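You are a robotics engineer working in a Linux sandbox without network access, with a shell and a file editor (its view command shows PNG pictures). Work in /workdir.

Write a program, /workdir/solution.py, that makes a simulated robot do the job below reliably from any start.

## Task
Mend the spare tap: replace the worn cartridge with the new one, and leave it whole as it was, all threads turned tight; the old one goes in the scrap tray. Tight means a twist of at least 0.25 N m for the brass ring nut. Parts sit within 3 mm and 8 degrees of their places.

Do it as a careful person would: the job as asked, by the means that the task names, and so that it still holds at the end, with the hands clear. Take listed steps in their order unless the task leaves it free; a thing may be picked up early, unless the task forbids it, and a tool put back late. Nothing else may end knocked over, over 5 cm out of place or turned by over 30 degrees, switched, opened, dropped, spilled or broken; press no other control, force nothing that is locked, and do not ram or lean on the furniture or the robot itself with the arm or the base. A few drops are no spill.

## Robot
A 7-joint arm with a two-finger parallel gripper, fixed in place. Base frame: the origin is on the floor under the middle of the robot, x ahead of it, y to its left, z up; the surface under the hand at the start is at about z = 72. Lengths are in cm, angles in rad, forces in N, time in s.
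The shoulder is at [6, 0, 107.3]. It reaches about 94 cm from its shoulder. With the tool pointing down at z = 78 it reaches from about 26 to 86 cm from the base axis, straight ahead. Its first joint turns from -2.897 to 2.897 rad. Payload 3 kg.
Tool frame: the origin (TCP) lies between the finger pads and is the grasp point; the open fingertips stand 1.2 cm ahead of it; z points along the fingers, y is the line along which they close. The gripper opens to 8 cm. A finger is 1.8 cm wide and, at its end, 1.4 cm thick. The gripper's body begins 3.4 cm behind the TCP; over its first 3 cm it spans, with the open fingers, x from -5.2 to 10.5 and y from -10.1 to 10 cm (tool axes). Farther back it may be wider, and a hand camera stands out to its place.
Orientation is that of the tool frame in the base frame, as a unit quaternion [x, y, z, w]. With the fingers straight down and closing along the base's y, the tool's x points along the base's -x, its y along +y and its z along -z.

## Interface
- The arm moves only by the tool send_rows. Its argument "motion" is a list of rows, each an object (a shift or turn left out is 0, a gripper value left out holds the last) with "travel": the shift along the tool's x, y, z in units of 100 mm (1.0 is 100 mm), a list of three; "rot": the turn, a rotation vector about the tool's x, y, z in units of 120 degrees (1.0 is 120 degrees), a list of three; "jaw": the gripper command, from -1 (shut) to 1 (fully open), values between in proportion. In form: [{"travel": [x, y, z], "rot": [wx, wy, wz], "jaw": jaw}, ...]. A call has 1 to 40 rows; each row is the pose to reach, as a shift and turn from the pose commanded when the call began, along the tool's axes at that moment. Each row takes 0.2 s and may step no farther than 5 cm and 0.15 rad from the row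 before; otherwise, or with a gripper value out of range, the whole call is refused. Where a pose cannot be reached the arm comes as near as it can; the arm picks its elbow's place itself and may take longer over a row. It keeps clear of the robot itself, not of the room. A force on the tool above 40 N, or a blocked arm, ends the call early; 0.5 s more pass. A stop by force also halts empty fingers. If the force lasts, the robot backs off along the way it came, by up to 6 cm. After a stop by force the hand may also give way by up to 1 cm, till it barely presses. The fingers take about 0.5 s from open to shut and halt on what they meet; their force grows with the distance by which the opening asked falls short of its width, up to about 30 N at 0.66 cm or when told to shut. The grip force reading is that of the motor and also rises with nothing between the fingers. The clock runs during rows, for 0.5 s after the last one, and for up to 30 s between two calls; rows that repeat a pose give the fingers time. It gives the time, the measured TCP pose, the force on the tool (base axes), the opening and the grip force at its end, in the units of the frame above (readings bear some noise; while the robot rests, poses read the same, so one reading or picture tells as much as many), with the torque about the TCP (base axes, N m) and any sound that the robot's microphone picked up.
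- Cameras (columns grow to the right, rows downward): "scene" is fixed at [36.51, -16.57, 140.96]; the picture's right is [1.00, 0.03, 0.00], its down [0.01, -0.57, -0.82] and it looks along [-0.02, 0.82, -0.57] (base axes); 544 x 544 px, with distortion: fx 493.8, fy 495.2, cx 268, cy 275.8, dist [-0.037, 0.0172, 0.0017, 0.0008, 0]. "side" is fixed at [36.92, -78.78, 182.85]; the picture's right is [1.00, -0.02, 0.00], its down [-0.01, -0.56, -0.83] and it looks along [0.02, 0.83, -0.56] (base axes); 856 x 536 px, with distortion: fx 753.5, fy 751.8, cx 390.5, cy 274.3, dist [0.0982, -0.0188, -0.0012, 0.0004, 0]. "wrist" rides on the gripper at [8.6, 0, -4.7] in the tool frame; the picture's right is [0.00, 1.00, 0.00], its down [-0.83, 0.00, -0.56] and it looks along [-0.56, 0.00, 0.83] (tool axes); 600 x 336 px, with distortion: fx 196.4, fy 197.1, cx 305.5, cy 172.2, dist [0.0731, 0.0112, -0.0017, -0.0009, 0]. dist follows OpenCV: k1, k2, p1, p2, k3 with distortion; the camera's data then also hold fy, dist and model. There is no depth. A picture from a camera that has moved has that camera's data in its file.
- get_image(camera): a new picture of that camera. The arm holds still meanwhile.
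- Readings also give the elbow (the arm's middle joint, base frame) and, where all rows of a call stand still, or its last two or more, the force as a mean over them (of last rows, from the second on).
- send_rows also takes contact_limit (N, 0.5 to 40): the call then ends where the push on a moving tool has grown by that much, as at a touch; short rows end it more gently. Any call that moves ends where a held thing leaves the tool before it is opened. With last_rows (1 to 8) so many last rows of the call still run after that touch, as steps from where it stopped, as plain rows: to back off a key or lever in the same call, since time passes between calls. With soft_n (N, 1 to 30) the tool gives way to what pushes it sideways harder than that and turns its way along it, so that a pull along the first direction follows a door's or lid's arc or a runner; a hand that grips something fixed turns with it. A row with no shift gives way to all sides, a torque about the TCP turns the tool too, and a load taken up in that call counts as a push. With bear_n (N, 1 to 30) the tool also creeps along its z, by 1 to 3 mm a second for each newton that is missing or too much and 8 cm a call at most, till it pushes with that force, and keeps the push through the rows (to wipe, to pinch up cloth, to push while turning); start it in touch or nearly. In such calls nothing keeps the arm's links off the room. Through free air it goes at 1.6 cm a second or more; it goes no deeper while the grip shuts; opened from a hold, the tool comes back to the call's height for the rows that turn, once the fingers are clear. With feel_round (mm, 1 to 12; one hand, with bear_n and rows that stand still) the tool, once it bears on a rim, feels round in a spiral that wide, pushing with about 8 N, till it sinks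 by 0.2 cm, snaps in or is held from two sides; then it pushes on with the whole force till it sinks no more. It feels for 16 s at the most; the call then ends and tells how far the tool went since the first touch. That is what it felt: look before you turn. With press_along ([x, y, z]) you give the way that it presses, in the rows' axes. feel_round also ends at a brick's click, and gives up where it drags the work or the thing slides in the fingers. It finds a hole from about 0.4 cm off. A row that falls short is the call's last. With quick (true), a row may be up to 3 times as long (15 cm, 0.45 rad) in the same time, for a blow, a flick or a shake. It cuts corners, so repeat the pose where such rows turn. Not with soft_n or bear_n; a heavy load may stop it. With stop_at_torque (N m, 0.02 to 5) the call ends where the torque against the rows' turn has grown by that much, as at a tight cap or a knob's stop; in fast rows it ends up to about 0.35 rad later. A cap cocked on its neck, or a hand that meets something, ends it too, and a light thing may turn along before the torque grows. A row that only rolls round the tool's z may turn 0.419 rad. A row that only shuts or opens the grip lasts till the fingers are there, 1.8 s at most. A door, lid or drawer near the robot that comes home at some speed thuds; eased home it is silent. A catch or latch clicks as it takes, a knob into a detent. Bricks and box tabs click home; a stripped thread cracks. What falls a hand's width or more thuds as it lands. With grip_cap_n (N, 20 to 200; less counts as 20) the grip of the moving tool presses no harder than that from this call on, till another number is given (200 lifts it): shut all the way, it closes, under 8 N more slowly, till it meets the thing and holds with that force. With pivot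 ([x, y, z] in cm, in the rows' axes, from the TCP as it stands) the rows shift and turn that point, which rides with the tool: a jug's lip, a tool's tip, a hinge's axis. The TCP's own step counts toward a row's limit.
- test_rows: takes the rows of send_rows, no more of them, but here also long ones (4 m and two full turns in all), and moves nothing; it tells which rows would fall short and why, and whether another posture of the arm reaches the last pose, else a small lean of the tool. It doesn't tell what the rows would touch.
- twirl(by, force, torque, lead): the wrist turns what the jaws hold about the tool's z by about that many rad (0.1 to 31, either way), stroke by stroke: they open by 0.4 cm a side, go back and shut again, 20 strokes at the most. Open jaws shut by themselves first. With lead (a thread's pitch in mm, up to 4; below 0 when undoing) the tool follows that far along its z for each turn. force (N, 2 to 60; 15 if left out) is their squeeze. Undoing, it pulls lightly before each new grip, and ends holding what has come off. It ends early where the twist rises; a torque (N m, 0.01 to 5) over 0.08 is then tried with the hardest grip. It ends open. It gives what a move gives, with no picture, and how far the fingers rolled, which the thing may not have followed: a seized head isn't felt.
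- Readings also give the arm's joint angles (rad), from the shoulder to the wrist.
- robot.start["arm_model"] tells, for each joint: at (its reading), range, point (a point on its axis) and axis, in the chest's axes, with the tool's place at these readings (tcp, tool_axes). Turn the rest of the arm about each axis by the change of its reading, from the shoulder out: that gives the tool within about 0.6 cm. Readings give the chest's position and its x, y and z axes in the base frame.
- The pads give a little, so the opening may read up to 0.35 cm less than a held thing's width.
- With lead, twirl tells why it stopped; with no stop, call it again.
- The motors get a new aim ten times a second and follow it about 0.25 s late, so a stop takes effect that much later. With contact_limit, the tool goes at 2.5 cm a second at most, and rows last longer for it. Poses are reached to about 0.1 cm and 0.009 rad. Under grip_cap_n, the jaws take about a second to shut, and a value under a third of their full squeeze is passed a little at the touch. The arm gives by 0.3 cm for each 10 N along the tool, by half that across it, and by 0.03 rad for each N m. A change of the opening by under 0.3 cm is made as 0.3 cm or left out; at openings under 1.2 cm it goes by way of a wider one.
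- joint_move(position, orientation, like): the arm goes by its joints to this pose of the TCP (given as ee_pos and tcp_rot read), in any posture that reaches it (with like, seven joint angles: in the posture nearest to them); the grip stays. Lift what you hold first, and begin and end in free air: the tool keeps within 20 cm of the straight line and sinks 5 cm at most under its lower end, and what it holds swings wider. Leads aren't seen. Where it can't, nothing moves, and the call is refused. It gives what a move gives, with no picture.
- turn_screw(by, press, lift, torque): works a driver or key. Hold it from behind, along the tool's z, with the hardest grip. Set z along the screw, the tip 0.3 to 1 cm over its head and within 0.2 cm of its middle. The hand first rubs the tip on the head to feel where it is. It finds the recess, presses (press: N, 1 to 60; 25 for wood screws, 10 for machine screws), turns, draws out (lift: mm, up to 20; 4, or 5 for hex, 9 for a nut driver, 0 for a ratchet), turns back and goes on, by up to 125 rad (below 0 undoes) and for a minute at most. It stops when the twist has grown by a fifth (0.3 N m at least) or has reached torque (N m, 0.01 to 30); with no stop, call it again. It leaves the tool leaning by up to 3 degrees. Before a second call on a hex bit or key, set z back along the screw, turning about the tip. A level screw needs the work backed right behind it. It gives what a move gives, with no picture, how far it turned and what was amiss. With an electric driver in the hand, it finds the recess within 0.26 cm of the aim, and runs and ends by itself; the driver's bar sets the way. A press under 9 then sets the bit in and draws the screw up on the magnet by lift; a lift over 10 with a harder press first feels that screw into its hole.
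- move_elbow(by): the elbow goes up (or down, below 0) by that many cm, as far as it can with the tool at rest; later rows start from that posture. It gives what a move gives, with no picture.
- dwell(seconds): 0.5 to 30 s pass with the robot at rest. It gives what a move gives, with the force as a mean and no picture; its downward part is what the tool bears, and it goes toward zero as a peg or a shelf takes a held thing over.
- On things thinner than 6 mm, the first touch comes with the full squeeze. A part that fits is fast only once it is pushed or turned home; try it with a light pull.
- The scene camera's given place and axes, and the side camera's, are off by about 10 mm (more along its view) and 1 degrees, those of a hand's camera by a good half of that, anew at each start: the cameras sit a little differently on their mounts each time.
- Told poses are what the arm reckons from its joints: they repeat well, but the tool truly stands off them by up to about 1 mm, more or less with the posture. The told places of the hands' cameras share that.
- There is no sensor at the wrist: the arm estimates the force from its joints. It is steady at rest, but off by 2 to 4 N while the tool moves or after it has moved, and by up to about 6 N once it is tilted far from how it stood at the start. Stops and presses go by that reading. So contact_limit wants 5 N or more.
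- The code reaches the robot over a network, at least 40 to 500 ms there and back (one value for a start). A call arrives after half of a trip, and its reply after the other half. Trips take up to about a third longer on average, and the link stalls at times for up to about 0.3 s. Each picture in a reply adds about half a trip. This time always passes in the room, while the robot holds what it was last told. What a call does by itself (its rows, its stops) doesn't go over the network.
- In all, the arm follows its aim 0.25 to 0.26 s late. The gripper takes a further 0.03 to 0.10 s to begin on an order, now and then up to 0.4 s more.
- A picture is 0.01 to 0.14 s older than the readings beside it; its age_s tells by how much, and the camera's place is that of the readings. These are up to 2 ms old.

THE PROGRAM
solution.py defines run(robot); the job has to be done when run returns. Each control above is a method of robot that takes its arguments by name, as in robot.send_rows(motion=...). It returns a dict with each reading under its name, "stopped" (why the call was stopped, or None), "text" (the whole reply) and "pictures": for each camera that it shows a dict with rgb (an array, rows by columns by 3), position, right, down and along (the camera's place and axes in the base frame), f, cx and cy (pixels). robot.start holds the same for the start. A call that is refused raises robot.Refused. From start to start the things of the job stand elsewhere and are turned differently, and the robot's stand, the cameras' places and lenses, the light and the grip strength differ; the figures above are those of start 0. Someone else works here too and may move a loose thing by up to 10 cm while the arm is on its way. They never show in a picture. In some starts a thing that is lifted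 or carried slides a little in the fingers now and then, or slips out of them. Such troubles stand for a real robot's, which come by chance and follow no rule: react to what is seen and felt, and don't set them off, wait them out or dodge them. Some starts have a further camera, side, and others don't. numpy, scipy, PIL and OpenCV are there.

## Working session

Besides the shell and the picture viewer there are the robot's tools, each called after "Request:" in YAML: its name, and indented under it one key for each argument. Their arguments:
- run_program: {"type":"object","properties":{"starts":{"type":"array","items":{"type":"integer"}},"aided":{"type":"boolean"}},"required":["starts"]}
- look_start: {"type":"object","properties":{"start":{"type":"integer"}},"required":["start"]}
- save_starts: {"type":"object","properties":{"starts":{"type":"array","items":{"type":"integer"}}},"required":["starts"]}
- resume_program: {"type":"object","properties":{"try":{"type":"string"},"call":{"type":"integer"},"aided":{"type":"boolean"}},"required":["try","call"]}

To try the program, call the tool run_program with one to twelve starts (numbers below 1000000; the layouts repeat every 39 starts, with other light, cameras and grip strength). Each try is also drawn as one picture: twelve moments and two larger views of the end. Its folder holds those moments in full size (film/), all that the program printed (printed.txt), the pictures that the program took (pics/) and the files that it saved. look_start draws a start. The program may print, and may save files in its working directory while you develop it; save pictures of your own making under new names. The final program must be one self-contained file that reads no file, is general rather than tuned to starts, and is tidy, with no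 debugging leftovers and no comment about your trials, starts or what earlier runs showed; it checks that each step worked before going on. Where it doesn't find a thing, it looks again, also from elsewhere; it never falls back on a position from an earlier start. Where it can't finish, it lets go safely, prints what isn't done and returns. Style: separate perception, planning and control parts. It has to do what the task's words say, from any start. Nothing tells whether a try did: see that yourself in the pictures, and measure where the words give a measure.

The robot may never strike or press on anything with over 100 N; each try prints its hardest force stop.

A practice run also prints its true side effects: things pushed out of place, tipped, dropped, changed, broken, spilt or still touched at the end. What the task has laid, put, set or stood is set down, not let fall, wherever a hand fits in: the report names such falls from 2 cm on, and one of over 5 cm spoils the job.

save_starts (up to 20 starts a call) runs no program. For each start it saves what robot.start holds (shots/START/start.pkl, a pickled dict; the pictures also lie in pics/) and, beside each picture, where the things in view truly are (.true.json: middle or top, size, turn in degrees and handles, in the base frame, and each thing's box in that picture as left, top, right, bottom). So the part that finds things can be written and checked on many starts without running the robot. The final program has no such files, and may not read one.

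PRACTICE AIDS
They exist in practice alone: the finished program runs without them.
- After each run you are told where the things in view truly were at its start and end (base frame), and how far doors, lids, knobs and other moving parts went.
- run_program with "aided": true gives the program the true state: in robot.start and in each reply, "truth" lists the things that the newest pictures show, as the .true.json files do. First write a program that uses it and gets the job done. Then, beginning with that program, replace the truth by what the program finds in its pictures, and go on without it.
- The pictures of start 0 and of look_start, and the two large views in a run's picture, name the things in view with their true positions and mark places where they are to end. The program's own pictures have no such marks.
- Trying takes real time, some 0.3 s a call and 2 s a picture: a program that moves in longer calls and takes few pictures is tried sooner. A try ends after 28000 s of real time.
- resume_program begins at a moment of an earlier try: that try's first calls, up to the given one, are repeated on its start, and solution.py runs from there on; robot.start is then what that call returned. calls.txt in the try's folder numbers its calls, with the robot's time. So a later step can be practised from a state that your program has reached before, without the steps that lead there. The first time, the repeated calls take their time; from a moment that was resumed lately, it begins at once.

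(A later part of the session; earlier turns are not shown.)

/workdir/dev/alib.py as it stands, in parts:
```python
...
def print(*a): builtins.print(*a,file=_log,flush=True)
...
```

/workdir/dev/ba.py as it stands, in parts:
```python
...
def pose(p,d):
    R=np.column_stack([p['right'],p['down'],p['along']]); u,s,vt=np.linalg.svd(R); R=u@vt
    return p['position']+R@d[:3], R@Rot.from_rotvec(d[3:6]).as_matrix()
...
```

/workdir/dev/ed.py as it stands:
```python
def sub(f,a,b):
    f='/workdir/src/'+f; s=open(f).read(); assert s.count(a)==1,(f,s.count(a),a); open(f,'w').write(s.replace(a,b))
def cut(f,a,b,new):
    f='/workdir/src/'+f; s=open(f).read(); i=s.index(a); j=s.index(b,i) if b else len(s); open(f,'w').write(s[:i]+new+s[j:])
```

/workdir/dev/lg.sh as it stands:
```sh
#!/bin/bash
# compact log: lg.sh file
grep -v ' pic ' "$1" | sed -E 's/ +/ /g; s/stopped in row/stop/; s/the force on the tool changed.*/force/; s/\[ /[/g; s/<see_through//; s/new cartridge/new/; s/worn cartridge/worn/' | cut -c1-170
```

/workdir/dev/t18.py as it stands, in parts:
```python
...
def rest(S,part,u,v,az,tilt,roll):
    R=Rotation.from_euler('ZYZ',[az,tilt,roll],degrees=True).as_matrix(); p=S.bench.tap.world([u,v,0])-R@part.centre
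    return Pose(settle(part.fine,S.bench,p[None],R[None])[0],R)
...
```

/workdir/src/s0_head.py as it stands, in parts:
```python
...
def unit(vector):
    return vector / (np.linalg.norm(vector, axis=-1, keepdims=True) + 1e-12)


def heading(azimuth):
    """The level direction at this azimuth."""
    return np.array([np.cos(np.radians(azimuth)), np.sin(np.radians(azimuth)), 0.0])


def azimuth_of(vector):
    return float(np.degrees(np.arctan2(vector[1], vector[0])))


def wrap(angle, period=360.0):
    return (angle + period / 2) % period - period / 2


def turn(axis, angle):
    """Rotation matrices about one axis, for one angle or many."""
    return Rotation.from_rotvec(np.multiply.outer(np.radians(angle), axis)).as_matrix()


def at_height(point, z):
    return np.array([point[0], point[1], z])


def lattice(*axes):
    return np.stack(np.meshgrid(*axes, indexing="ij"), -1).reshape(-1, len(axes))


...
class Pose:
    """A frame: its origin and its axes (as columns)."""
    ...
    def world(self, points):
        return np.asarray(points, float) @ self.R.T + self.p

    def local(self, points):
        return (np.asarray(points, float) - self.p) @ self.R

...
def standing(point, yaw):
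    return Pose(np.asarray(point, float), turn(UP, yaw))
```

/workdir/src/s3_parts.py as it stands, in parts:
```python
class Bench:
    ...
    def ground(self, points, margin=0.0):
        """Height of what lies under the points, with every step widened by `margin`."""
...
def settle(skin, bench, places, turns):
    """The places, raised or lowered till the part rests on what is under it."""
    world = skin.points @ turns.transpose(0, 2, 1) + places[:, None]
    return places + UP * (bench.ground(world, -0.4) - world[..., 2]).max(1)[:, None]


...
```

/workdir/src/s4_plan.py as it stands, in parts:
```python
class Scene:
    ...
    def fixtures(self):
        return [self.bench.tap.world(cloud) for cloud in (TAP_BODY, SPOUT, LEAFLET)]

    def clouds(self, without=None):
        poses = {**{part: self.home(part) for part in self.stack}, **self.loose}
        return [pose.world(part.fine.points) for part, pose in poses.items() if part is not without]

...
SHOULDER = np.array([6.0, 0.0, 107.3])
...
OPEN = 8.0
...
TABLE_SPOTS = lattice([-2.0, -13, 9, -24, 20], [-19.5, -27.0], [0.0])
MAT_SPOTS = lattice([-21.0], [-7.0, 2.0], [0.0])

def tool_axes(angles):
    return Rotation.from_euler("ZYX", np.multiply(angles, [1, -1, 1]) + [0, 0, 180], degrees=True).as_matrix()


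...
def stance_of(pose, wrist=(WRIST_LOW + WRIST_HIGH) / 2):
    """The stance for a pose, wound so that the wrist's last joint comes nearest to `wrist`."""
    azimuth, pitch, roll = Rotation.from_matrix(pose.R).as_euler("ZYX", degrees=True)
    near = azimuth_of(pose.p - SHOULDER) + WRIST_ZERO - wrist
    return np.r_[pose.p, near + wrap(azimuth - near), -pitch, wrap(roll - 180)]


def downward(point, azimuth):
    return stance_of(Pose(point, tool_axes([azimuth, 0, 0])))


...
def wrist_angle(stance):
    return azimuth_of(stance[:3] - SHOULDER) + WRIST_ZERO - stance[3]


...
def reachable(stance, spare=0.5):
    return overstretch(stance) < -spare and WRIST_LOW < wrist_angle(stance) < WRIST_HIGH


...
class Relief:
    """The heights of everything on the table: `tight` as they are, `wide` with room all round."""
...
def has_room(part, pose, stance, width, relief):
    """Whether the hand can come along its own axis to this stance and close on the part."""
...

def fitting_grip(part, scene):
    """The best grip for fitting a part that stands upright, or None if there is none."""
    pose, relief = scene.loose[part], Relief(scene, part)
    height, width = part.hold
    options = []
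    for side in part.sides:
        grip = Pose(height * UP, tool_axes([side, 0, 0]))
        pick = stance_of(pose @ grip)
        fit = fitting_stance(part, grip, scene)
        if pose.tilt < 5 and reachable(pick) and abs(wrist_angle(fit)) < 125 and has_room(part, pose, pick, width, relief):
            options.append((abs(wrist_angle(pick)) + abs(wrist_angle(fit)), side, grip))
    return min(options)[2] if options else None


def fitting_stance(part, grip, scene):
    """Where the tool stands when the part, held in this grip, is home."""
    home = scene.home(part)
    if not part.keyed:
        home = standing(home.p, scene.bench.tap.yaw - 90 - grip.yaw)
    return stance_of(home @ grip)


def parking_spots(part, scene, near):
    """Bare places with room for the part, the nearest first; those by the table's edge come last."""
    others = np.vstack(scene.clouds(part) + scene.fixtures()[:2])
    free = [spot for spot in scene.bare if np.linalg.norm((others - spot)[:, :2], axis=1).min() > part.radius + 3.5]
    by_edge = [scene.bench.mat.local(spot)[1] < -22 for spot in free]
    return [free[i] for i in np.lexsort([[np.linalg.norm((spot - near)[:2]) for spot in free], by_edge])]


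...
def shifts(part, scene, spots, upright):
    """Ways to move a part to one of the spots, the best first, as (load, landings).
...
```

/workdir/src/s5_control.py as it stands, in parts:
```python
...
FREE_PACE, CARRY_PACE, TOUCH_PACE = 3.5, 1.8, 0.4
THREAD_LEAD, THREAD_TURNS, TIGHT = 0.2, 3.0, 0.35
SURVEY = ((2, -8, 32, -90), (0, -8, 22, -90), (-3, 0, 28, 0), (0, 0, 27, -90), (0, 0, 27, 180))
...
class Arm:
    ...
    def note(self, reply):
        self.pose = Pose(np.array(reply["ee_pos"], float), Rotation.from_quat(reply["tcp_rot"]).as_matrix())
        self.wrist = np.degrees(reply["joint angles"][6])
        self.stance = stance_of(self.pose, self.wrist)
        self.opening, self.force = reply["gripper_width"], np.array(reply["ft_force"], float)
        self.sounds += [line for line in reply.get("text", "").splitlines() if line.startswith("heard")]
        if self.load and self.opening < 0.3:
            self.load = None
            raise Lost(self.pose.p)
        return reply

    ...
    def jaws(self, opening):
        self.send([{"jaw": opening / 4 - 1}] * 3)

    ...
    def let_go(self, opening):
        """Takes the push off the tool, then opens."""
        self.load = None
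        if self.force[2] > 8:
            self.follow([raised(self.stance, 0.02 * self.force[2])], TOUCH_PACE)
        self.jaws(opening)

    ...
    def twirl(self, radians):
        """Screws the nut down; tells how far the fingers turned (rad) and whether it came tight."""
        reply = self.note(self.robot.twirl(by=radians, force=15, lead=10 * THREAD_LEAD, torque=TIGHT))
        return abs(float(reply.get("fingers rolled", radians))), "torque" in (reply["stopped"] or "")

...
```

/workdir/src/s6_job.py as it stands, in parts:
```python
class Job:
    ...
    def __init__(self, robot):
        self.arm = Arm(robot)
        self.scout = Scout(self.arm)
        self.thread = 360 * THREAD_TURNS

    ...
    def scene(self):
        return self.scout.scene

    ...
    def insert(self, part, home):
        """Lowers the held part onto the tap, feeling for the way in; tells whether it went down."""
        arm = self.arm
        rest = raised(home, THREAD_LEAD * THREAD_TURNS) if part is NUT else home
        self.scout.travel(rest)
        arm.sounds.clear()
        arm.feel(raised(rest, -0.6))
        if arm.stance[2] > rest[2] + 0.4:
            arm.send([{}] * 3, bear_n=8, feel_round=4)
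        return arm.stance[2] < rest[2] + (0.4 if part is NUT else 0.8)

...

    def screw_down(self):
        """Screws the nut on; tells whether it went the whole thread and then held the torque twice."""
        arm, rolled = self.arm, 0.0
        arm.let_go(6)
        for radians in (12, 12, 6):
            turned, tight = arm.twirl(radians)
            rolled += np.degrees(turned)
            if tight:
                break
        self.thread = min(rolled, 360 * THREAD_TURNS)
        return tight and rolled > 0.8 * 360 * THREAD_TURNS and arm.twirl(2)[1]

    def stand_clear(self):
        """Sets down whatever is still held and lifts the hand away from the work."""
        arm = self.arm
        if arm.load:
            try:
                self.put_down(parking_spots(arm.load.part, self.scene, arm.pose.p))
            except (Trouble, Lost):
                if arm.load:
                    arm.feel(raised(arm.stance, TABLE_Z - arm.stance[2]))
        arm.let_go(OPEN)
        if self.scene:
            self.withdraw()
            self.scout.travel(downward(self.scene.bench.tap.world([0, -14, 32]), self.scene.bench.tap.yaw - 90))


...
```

Request:
resume_program:
  try: "runs/026_start19"
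  call: 123
  aided: true

```text
start 19: the program ran to its end; ended at 546 s after 143 calls; force stops 0; side effects: none; picture: runs/027_start19/film.png
truly, at the start (base frame, cm): new cartridge middle [35.4, 79.0, 76.5], turned 30.0 degrees; chrome dome middle [47.7, 67.5, 85.5], turned -45.0 degrees; chrome lever middle [50.6, 64.7, 89.0], turned -45.0 degrees; scrap tray top [58.7, 48.1, 73.4], turned -45.0 degrees; spare tap middle [51.4, 63.8, 79.3], turned -45.0 degrees
truly, at the end (base frame, cm): new cartridge middle [47.5, 67.8, 85.7], turned -52.0 degrees; brass ring nut middle [47.6, 67.9, 85.2], turned -151.0 degrees; chrome dome middle [26.3, 61.3, 73.3], turned -45.0 degrees; chrome lever middle [36.8, 50.8, 74.2], turned -46.0 degrees; worn cartridge middle [58.8, 48.0, 76.9], turned 0.0 degrees; scrap tray top [58.7, 47.9, 73.4], turned -45.0 degrees; spare tap middle [50.9, 63.8, 79.3], turned -52.0 degrees; green work board middle [49.1, 66.0, 72.5], turned -45.0 degrees; scrap tray middle [58.7, 47.9, 74.1], turned -45.0 degrees; tap leaflet middle [70.1, 84.7, 85.3], turned -38.0 degrees
start az -102.9 Tz -0.00+-0.01 g 0.1 w 7.2 nut -87.0 [84.5, 86.4] tap -45.0 None None
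tw az -99.4 Tz 0.00+-0.00 g 0.1 w 7.08 nut -139.0 [84.3, 86.2] tap -45.0 8.063 the twist at the wrist rose to the torque asked for
tw az 147.6 Tz 0.06+-0.00 g 0.1 w 7.25 nut -141.0 [84.3, 86.2] tap -47.0 2.007 None
tw az -160.4 Tz 0.09+-0.00 g 0.0 w 7.15 nut -142.0 [84.3, 86.2] tap -47.0 1.047 the twist at the wrist rose to the torque asked for
shut az -159.8 Tz 0.42+-0.05 g 38.3 w 4.69 nut -143.0 [84.3, 86.2] tap -48.0 None None
step az -161.4 Tz 0.51+-0.09 g 39.1 w 4.69 nut -144.0 [84.3, 86.2] tap -48.0 None None
step az -162.8 Tz 0.48+-0.07 g 39.0 w 4.69 nut -145.0 [84.3, 86.2] tap -49.0 None None
step az -164.4 Tz 0.41+-0.05 g 39.3 w 4.71 nut -146.0 [84.3, 86.2] tap -49.0 None None
step az -165.7 Tz 0.40+-0.03 g 39.7 w 4.71 nut -148.0 [84.3, 86.2] tap -50.0 None None
step az -167.3 Tz 0.55+-0.07 g 40.3 w 4.72 nut -149.0 [84.3, 86.2] tap -51.0 None None
step az -168.7 Tz 0.52+-0.12 g 39.6 w 4.72 nut -150.0 [84.3, 86.2] tap -51.0 None None
step az -170.1 Tz 0.50+-0.06 g 40.0 w 4.72 nut -151.0 [84.3, 86.2] tap -52.0 None None
step az -172.0 Tz 0.32+-0.04 g 40.1 w 4.74 nut -152.0 [84.3, 86.2] tap -52.0 None None
step5 az -176.8 Tz 0.40+-0.05 g 39.9 w 4.79 nut -152.0 [84.3, 86.2] tap -53.0 None None
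step5 az 178.2 Tz 0.47+-0.06 g 39.9 w 4.81 nut -152.0 [84.3, 86.2] tap -53.0 None None
step5 az 173.0 Tz 0.24+-0.03 g 40.3 w 4.79 nut -152.0 [84.3, 86.2] tap -53.0 None None
step5 az 167.1 Tz -0.21+-0.11 g 39.7 w 4.71 nut -151.0 [84.3, 86.2] tap -52.0 None None
open az 167.1 Tz -0.04+-0.00 g 0.0 w 6.4 nut -151.0 [84.3, 86.2] tap -52.0 None None
```

```bash
cd /workdir/dev; python - <<'E'
from ed import *
sub('s5_control.py','''        self.opening, self.force = reply["gripper_width"], np.array(reply["ft_force"], float)
''','''        self.opening, self.force = reply["gripper_width"], np.array(reply["ft_force"], float)
        self.twist = reply["wrist_torque"][2]
''')
cut('s6_job.py','    def screw_down(self):','    def stand_clear','''    def screw_down(self):
        """Screws the nut on; tells whether it went the whole thread and came tight."""
        arm, rolled = self.arm, 0.0
        arm.let_go(6)
        for radians in (12, 12, 6):
            turned, stopped = arm.twirl(radians)
            rolled += np.degrees(turned)
            if stopped:
                break
        self.thread_left = min(rolled, THREAD)
        return rolled > 0.8 * THREAD and self.tighten()

    def tighten(self):
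        """Turns the nut on in small steps with the hardest grip, till the torque has been read three times."""
        arm, readings = self.arm, 0
        arm.jaws(0)
        for _ in range(18):
            arm.roll(-1.5, 0, 1.5)
            readings += arm.twist >= TIGHT
            if readings == 3:
                break
        arm.let_go(OPEN)
        return readings == 3

''')
s=open('/workdir/src/s6_job.py').read().replace('self.thread ','self.thread_left ').replace('360 * THREAD_TURNS','THREAD').replace('THREAD_LEAD * THREAD_TURNS','THREAD_LEAD * THREAD / 360'); open('/workdir/src/s6_job.py','w').write(s)
sub('s5_control.py','THREAD_LEAD, THREAD_TURNS, TIGHT = 0.2, 3.0, 0.35','THREAD, THREAD_LEAD = 1080.0, 0.2\nTIGHT = 0.35  # N m; leaves room for the noise of the reading over the 0.25 asked for')
sub('s5_control.py','tells how far the fingers turned (rad) and whether it came tight.','tells how far the fingers turned (rad) and whether the torque stopped them.')
sub('s4_plan.py','MAT_SPOTS = lattice([-21.0], [-7.0, 2.0], [0.0])','MAT_SPOTS = np.array([[-21.0, -7, 0], [-21, 2, 0], [-17, -8.5, 0]])')
cut('s4_plan.py','def fitting_grip','def fitting_stance','''def fitting_grip(part, scene):
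    """The best grip for fitting a part that stands upright, or None if there is none."""
    pose, (height, width) = scene.loose[part], part.hold
    if pose.tilt > 5:
        return None
    options = []
    for side in part.sides:
        grip = Pose(height * UP, tool_axes([side, 0, 0]))
        pick, fit = stance_of(pose @ grip), fitting_stance(part, grip, scene)
        if reachable(pick) and abs(wrist_angle(fit)) < 125:
            turned = 0 if part.keyed else abs(wrap(side))
            options.append((abs(wrist_angle(pick)) + abs(wrist_angle(fit)) + 2 * turned, side, grip, pick))
    relief = Relief(scene, part)
    return next((grip for *_, grip, pick in sorted(options) if has_room(part, pose, pick, width, relief)), None)


''')
sub('s4_plan.py','''    free = [spot for spot in scene.bare if np.linalg.norm((others - spot)[:, :2], axis=1).min() > part.radius + 3.5]
''','''    free = [spot for spot in scene.bare if reachable(downward(spot + 4 * UP, 0), 2.0)
            and np.linalg.norm((others - spot)[:, :2], axis=1).min() > part.radius + 3.5]
''')
E
cat > t20.py <<'E'
# Monte Carlo of planner coverage
from t18 import *
import warnings; warnings.simplefilter('error')
rng=np.random.default_rng(int(sys.argv[2]) if len(sys.argv)>2 else 0)
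TAPS=[[40.7,60.5],[51.3,64],[51.3,56.9],[44.2,64],[47.7,60.5],[54.8,60.5],[51.3,49.9],[47.7,46.3],[58.3,56.9],[40.7,67.5],[47.7,67.5],[47.7,67.5]]
def solve(S,part,depth=0):
    if fitting_grip(part,S) is not None: return depth
    if depth>3: return -2
    o=next(shifts(part,S,parking_spots(part,S,S.loose[part].p),True),None)
    if o is None: return -1
    L=o[1][0]; P=L.pose
    if P.tilt<=part.steady: P=standing(at_height(P.p,S.bench.ground(P.p)),P.yaw)
    else:
        # falls to side
        z=P.R[:,2]; ax=unit(np.cross(UP,z)); R=turn(ax,90-P.tilt)@P.R; c=P.world(part.centre)
        P=Pose(settle(part.fine,S.bench,(c-R@part.centre)[None],R[None])[0],R)
    S.loose[part]=P
    return solve(S,part,depth+1)
def clear(S,part,P):
    pts=P.world(part.coarse.points); oth=np.vstack(S.clouds(part)+S.fixtures()[:2])[::5]
    from scipy.spatial import cKDTree
    g=S.bench.ground(pts)
    return cKDTree(oth).query(pts)[0].min()>0.5 and g.max()<74 and S.bench.mat.local(pts)[:,1].max()<12 and S.bench.mat.local(pts)[:,1].min()>-32
mode=sys.argv[1]; res=[]
while len(res)<60:
    tap=TAPS[rng.integers(len(TAPS))]; S=scene(tap); T=S.bench.tap
    if mode=='mover':
        part=[NEW,NEW,NEW,NUT,DOME,LEVER][rng.integers(6)]
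        if part is NEW: S.loose[NEW]=T@standing([rng.uniform(-19,-10.5),rng.uniform(-4.4,-.6),0],rng.uniform(0,360))
        if part in(DOME,LEVER): del S.loose[NUT]; S.stack=[NEW,NUT]
        if part is LEVER: del S.loose[DOME]; S.stack+=[DOME]
        p=S.loose[part].p+rng.uniform(6,10)*heading(rng.uniform(0,360)); p[2]=S.bench.ground(p); P=Pose(p,S.loose[part].R); tag=''
    else:
        part,tilt,roll=[(NEW,90,rng.uniform(0,360)),(NEW,90,rng.uniform(0,360)),(NUT,180,0),(NUT,0,0),(DOME,180,0),(DOME,0,0),(LEVER,90,90),(LEVER,23,0),(LEVER,162,0)][rng.integers(9)]
        if part in(DOME,LEVER): del S.loose[NUT]; S.stack=[NEW,NUT]
        if part is LEVER: del S.loose[DOME]; S.stack+=[DOME]
        P=rest(S,part,rng.uniform(-24,12),rng.uniform(-26,5),rng.uniform(0,360),tilt,roll); tag='t%d'%tilt
    if not clear(S,part,P): continue
    S.loose[part]=P; r=solve(S,part); res.append(r)
    if r<0: print(r,part.name,tag,'tap',tap,'uv',T.local(P.world(part.centre))[:2],'r %.0f'%np.hypot(*(P.p-SHOULDER)[:2]),'axis az %.0f'%wrap(azimuth_of(P.R[:,2])+45),'now',T.local(S.loose[part].p)[:2],round(S.loose[part].tilt))
print(mode,{k:res.count(k) for k in sorted(set(res))})
E
export OMP_NUM_THREADS=1; (python t20.py mover > /tmp/m.txt 2>&1 &); python t20.py fall 2>&1 | tail -30; sleep 3; cat /tmp/m.txt
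```

```text
-1 dome t0 tap [47.7, 67.5] uv [-23.4  -0.8] r 87 axis az 45 now [-23.4  -0.8] 0
-1 lever t90 tap [47.7, 67.5] uv [ 2.  -9.7] r 68 axis az 157 now [  3.8 -10.5] 90
-1 new cartridge t90 tap [47.7, 67.5] uv [-20.2  -6.5] r 81 axis az 19 now [-22.3  -7.2] 90
-2 new cartridge t90 tap [47.7, 60.5] uv [  5.6 -11.1] r 60 axis az 129 now [ 22.  -21.7] 90
-1 lever t90 tap [51.3, 64] uv [-21.6   0.1] r 83 axis az 69 now [-22.3  -1.8] 90
-1 lever t23 tap [40.7, 67.5] uv [-9.1 -0.6] r 79 axis az -89 now [-9.1  0.1] 23
-2 lever t162 tap [58.3, 56.9] uv [-17.2  -5.2] r 74 axis az 115 now [-19.  -9.] 90
-1 new cartridge t90 tap [51.3, 56.9] uv [  5.1 -10.8] r 60 axis az 41 now [  3.4 -12.3] 90
-1 lever t90 tap [40.7, 67.5] uv [-12.4  -1.3] r 77 axis az 126 now [-11.2  -2.9] 90
-1 lever t90 tap [51.3, 56.9] uv [  0.3 -14.8] r 57 axis az 164 now [  2.2 -15.3] 90
-1 new cartridge t90 tap [47.7, 67.5] uv [  8.4 -15.4] r 61 axis az 131 now [  9.9 -17.1] 90
-2 lever t90 tap [58.3, 56.9] uv [ -5.3 -11.7] r 65 axis az 148 now [ -0.  -21.5] 90
-1 ring nut t180 tap [54.8, 60.5] uv [-17.    4.1] r 85 axis az -73 now [-17.    4.1] 180
-2 lever t90 tap [51.3, 49.9] uv [  8.2 -20.7] r 45 axis az 99 now [ 11.  -21.5] 90
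-1 new cartridge t90 tap [47.7, 67.5] uv [-18.  -1.] r 83 axis az 53 now [-19.4  -2.7] 90
-1 lever t90 tap [44.2, 64] uv [-12.6   1.6] r 78 axis az 141 now [-11.    0.3] 90
-1 new cartridge t90 tap [47.7, 60.5] uv [-17.4 -13. ] r 66 axis az -179 now [-15.2 -12.9] 90
-1 new cartridge t90 tap [47.7, 67.5] uv [-10.4  -4. ] r 76 axis az 128 now [-9.1 -5.8] 90
fall {-2: 4, -1: 14, 0: 11, 1: 10, 2: 21}
-1 ring nut  tap [47.7, 67.5] uv [-18.4 -13.4] r 74 axis az 45 now [-18.4 -13.4] 0
-1 lever  tap [51.3, 49.9] uv [  6.4 -12.8] r 55 axis az 45 now [  6.4 -12.8] 0
-1 new cartridge  tap [40.7, 60.5] uv [-8.1  7.3] r 79 axis az 45 now [-8.1  7.3] 0
-1 lever  tap [47.7, 67.5] uv [  6.3 -11.9] r 66 axis az 45 now [  6.3 -11.9] 0
-1 lever  tap [51.3, 64] uv [  8.6 -14.6] r 63 axis az 45 now [  8.6 -14.6] 0
-1 lever  tap [51.3, 56.9] uv [  0.  -12.6] r 60 axis az 45 now [  0.  -12.6] 0
-1 new cartridge  tap [40.7, 67.5] uv [-21.1   2. ] r 86 axis az 45 now [-21.1   2. ] 0
-1 lever  tap [51.3, 49.9] uv [ -2.6 -12.7] r 55 axis az 45 now [ -2.6 -12.7] 0
-1 lever  tap [47.7, 46.3] uv [ -0.7 -12.5] r 50 axis az 45 now [ -0.7 -12.5] 0
-1 new cartridge  tap [51.3, 64] uv [-11.9   5.4] r 86 axis az 45 now [-11.9   5.4] 0
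-1 lever  tap [40.7, 60.5] uv [  6.1 -14.8] r 54 axis az 45 now [  6.1 -14.8] 0
-1 new cartridge  tap [47.7, 67.5] uv [-14.8   5.6] r 89 axis az 45 now [-14.8   5.6] 0
mover {-1: 12, 0: 39, 1: 9}
```

```bash
cd /workdir; grep -H "MOVED" runs/0{14,15,20,21,22}_*/{log,printed}.txt 2>/dev/null | grep -v "spare tap\|green work" | awk -F'[][]' '{split($2,a," "); if (a[1]*a[1]+a[2]*a[2]>2) print}' | sed -E 's/ +/ /g; s/runs.//; s/.(log|printed).txt//' | cut -c1-170 | head -50; dev/lg.sh runs/026_start11/log.txt | grep -B6 -A3 'confirm LOST'
```

```text
015_start3: !! MOVED chrome dome [ 4.5 0.1 -9.6] yaw -87.0 -77.0 tilt 174 during go tcp [44.41 64.54 92.92]
015_start3: !! MOVED chrome dome [ 0.6 4.1 -3. ] yaw -76.0 -160.0 tilt 112 during jaw tcp [44.43 64.62 90.97]
015_start4: !! MOVED brass ring nut [-0.5 1.4 0. ] yaw -24.0 -24.0 tilt 0 during go tcp [19.48 60.39 79.68]
015_start4: !! MOVED brass ring nut [-1.7 4.1 0. ] yaw -24.0 -23.0 tilt 0 during pic tcp [19.48 60.39 79.68]
020_start13: !! MOVED new cartridge [4.6 1.4 0. ] yaw 118.0 119.0 tilt 0 during pic tcp [38.01 67.18 85.32]
020_start7: !! MOVED brass ring nut [-2.1 4.1 0. ] yaw -106.0 -101.0 tilt 1 during pic tcp [22.93 49.71 79.69]
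020_start7: !! MOVED brass ring nut [-1.9 3.9 0. ] yaw -101.0 -102.0 tilt 0 during go tcp [23.18 49.68 96.02]
020_start9: !! MOVED brass ring nut [-2.1 4.3 0. ] yaw -121.0 -123.0 tilt 1 during go tcp [12.4 53.47 79.71]
020_start9: !! MOVED brass ring nut [-0.6 1.3 0. ] yaw -123.0 -122.0 tilt 0 during pic tcp [12.4 53.47 79.71]
022_start0: !! MOVED chrome dome [ 1.6 -1.3 -15.8] yaw 67.0 64.0 tilt 0 during jaw tcp [15.28 63.35 89.39]
022_start0: !! MOVED brass ring nut [ -4.5 -14.1 -20.2] yaw -83.0 -44.0 tilt 0 during jaw tcp [25.19 64.78 94.01]
022_start0: !! MOVED worn cartridge [ -4.5 4. -12. ] yaw 49.0 39.0 tilt 90 during jaw tcp [19.41 53.49 87.29]
022_start0: !! MOVED worn cartridge [-5.7 0.9 -0.1] yaw 39.0 -91.0 tilt 90 during go tcp [16.83 55.76 80.91]
022_start0: !! MOVED worn cartridge [ 0. -1.7 -0.1] yaw -91.0 -91.0 tilt 90 during pic tcp [16.83 55.76 80.91]
022_start0: !! MOVED worn cartridge [-0.1 -5.2 0.1] yaw -91.0 89.0 tilt 90 during go tcp [16.9 55.73 98. ]
022_start0: !! MOVED new cartridge [ 15.7 -15.5 0. ] yaw -5.0 59.0 tilt 0 during go tcp [42.79 52.66 94.87]
022_start0: !! MOVED new cartridge [ -0.6 -6.6 -16.6] yaw 57.0 -43.0 tilt 90 during jaw tcp [42.86 52.8 94.11]
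022_start13: !! MOVED chrome lever [-16. 5.8 -13.9] yaw -45.0 139.0 tilt 0 during jaw tcp [40.64 49.12 90.49]
022_start13: !! MOVED chrome dome [ 4.1 4.2 -8.7] yaw 64.0 -174.0 tilt 110 during jaw tcp [39.28 49.08 84.97]
022_start13: !! MOVED brass ring nut [ 1.5 -1.3 -13.9] yaw -124.0 -109.0 tilt 0 during jaw tcp [25.86 59.72 87.33]
022_start13: !! MOVED worn cartridge [ 5.3 -5.6 -15.2] yaw 63.0 77.0 tilt 63 during jaw tcp [53.34 49.24 94. ]
022_start13: !! MOVED new cartridge [ 9.4 -30.7 0.1] yaw 118.0 -120.0 tilt 0 during go tcp [47.73 36.46 95.05]
022_start13: !! MOVED new cartridge [ 6.6 -3.3 -13.9] yaw -119.0 -116.0 tilt 90 during jaw tcp [47.87 36.39 90.55]
022_start2: !! MOVED chrome lever [ 11.5 1.6 -14.3] yaw -45.0 -94.0 tilt 23 during jaw tcp [25.76 59.81 89.44]
022_start2: !! MOVED chrome dome [-14.5 -7.9 -18.9] yaw 60.0 -130.0 tilt 94 during jaw tcp [41.68 53.04 94.05]
022_start2: !! MOVED chrome dome [ 9.7 4.4 -1.5] yaw -130.0 32.0 tilt 180 during dwell tcp [41.69 53.04 94.04]
022_start2: !! MOVED brass ring nut [-4.4 1.2 -9.4] yaw -86.0 -145.0 tilt 180 during jaw tcp [37.91 40.68 83.01]
022_start2: !! MOVED chrome dome [-1.4 0.8 0. ] yaw 32.0 28.0 tilt 180 during jaw tcp [39.2 49.12 88.79]
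022_start2: !! MOVED worn cartridge [ -0.9 2.4 -12.9] yaw 45.0 18.0 tilt 83 during jaw tcp [39.2 49.12 88.79]
022_start2: !! MOVED new cartridge [-5.5 -5.3 0. ] yaw -74.0 59.0 tilt 1 during go tcp [35.71 61.2 94.98]
022_start20: !! MOVED chrome lever [ 5.2 5.7 -8.8] yaw -45.0 -33.0 tilt 147 during jaw tcp [22.96 49.8 85.71]
022_start20: !! MOVED chrome dome [ -0.5 -2.2 -18.7] yaw 59.0 86.0 tilt 18 during jaw tcp [34.7 52.98 93.98]
022_start20: !! MOVED brass ring nut [ 0.7 -2.4 -19.3] yaw -88.0 -87.0 tilt 0 during jaw tcp [28.66 61.06 93.95]
022_start20: !! MOVED new cartridge [5.6 2.3 0. ] yaw -140.0 -130.0 tilt 0 during go tcp [30.61 66.36 84.91]
022_start20: !! MOVED new cartridge [2.4 1. 0. ] yaw -130.0 -134.0 tilt 0 during dwell tcp [30.62 66.35 84.92]
022_start20: !! MOVED new cartridge [ -6.2 -20.6 -0.2] yaw -139.0 -29.0 tilt 0 during go tcp [32.27 49.12 94.94]
022_start20: !! MOVED new cartridge [ 2.3 -1.1 -10.9] yaw -29.0 -28.0 tilt 56 during to tcp [32.24 49.13 82.51]
022_start20: !! MOVED new cartridge [ 1.4 -16.5 -7.3] yaw -28.0 -66.0 tilt 90 during jaw tcp [32.12 49.13 82.49]
022_start22: !! MOVED chrome lever [ -5.4 -11.1 -13.4] yaw -45.0 3.0 tilt 0 during jaw tcp [40.7 49.14 88.88]
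022_start22: !! MOVED chrome dome [ 4. -3.6 -19.3] yaw 59.0 98.0 tilt 180 during jaw tcp [35.69 61.1 93.97]
022_start22: !! MOVED brass ring nut [ 1.1 -9.5 -10.4] yaw -58.0 76.0 tilt 180 during jaw tcp [47.8 36.35 83.98]
022_start22: !! MOVED worn cartridge [ -1.1 -5.6 -14.3] yaw 71.0 -54.0 tilt 90 during jaw tcp [25.84 59.71 90.26]
022_start22: !! MOVED new cartridge [ 2.3 -10.6 0.1] yaw 145.0 -120.0 tilt 0 during go tcp [41.83 53.02 95.05]
022_start22: !! MOVED new cartridge [ -4.3 -10.2 -17.4] yaw -115.0 115.0 tilt 90 during jaw tcp [41.71 53. 93.97]
022_start29: !! MOVED chrome lever [ 2. -2.3 -6.9] yaw -45.0 -23.0 tilt 90 during jaw tcp [37.11 45.61 83.64]
022_start29: !! MOVED chrome dome [ -9.4 5.3 -10.9] yaw 63.0 60.0 tilt 180 during jaw tcp [35.67 45.64 84.46]
022_start29: !! MOVED brass ring nut [ 2.2 -9.8 -14.3] yaw -92.0 116.0 tilt 180 during jaw tcp [44.23 32.89 87.76]
022_start29: !! MOVED worn cartridge [-4. 0.6 -9. ] yaw 78.0 88.0 tilt 90 during jaw tcp [34.29 37.15 84.63]
022_start29: !! MOVED new cartridge [-11.8 -6.7 -0.1] yaw 29.0 150.0 tilt 0 during go tcp [22.24 56.2 94.93]
022_start29: !! MOVED new cartridge [ 1. -2.1 -7.6] yaw 150.0 150.0 tilt 52 during to tcp [22.25 56.18 86.27]
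 58 t141 feel<unscrew<take_off n10 [-0.07 0.03 87.37] [439 0 0] q7 -180 F[-2 1 -4] w 4.67 off[-0.06 -0.03 0.02] tilt 0 
 59 t147 travel<land<put_down n28 [-21.98 -19.59 76.25] [316 0 0] q7 -34 F[-1 0 -2] w 4.67 off[-1.21 -0.01 0.5 ] tilt 0 
 60 t150 feel<land<put_down n11 [-22.11 -19.5 74.14] [315 0 0] q7 -33 F[-3 2 -2] w 4.64 off[-1.15 0.02 0.39] tilt 0 stop 8: force
 61 t151 jaws<let_go<land n3 [-22.1 -19.49 74.14] [315 0 0] q7 -33 F[-3 2 -2] w 8.02 
 62 t153 withdraw<land<put_down n5 [-22.12 -19.52 81.12] [315 0 0] q7 -35 F[0 1 -3] w 8.02 
 ## find_again support 12.3 area 14.4 moved [-0.87 0.75 0.01]
 ## confirm LOST [14.75 65.65 72.95]
 ## set_aside LOST [14.75 65.65 72.95]
 64 t154 withdraw<recover n5 [-22.08 -19.52 88.12] [315 0 0] q7 -37 F[-1 2 -4] w 8.02 
 65 t159 travel<look_round<locate n17 [-22.15 -19.48 90.06] [422 0 0] q7 -136 F[-1 0 -1] w 8.02 
```

```bash
cd /workdir; ls runs/026_start26/film; python - <<'E'
import cv2,glob,numpy as np
f=sorted(glob.glob('runs/026_start26/film/*.png'))+sorted(glob.glob('runs/026_start26/film/*.jpg'))
ims=[cv2.imread(x) for x in f]; print([i.shape for i in ims][:3])
sel=[ims[i][60:400,60:400] for i in (1,3,4,7,8,10)]
cv2.imwrite('v/cam.png',cv2.resize(np.vstack([np.hstack(sel[:3]),np.hstack(sel[3:])]),None,fx=1.4,fy=1.4,interpolation=cv2.INTER_CUBIC))
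E
```

```text
00_0s.png
01_31s.png
02_66s.png
03_93s.png
04_122s.png
05_160s.png
06_187s.png
07_239s.png
08_299s.png
09_371s.png
10_526s.png
11_622s.png
[(400, 640, 3), (400, 640, 3), (400, 640, 3)]
```

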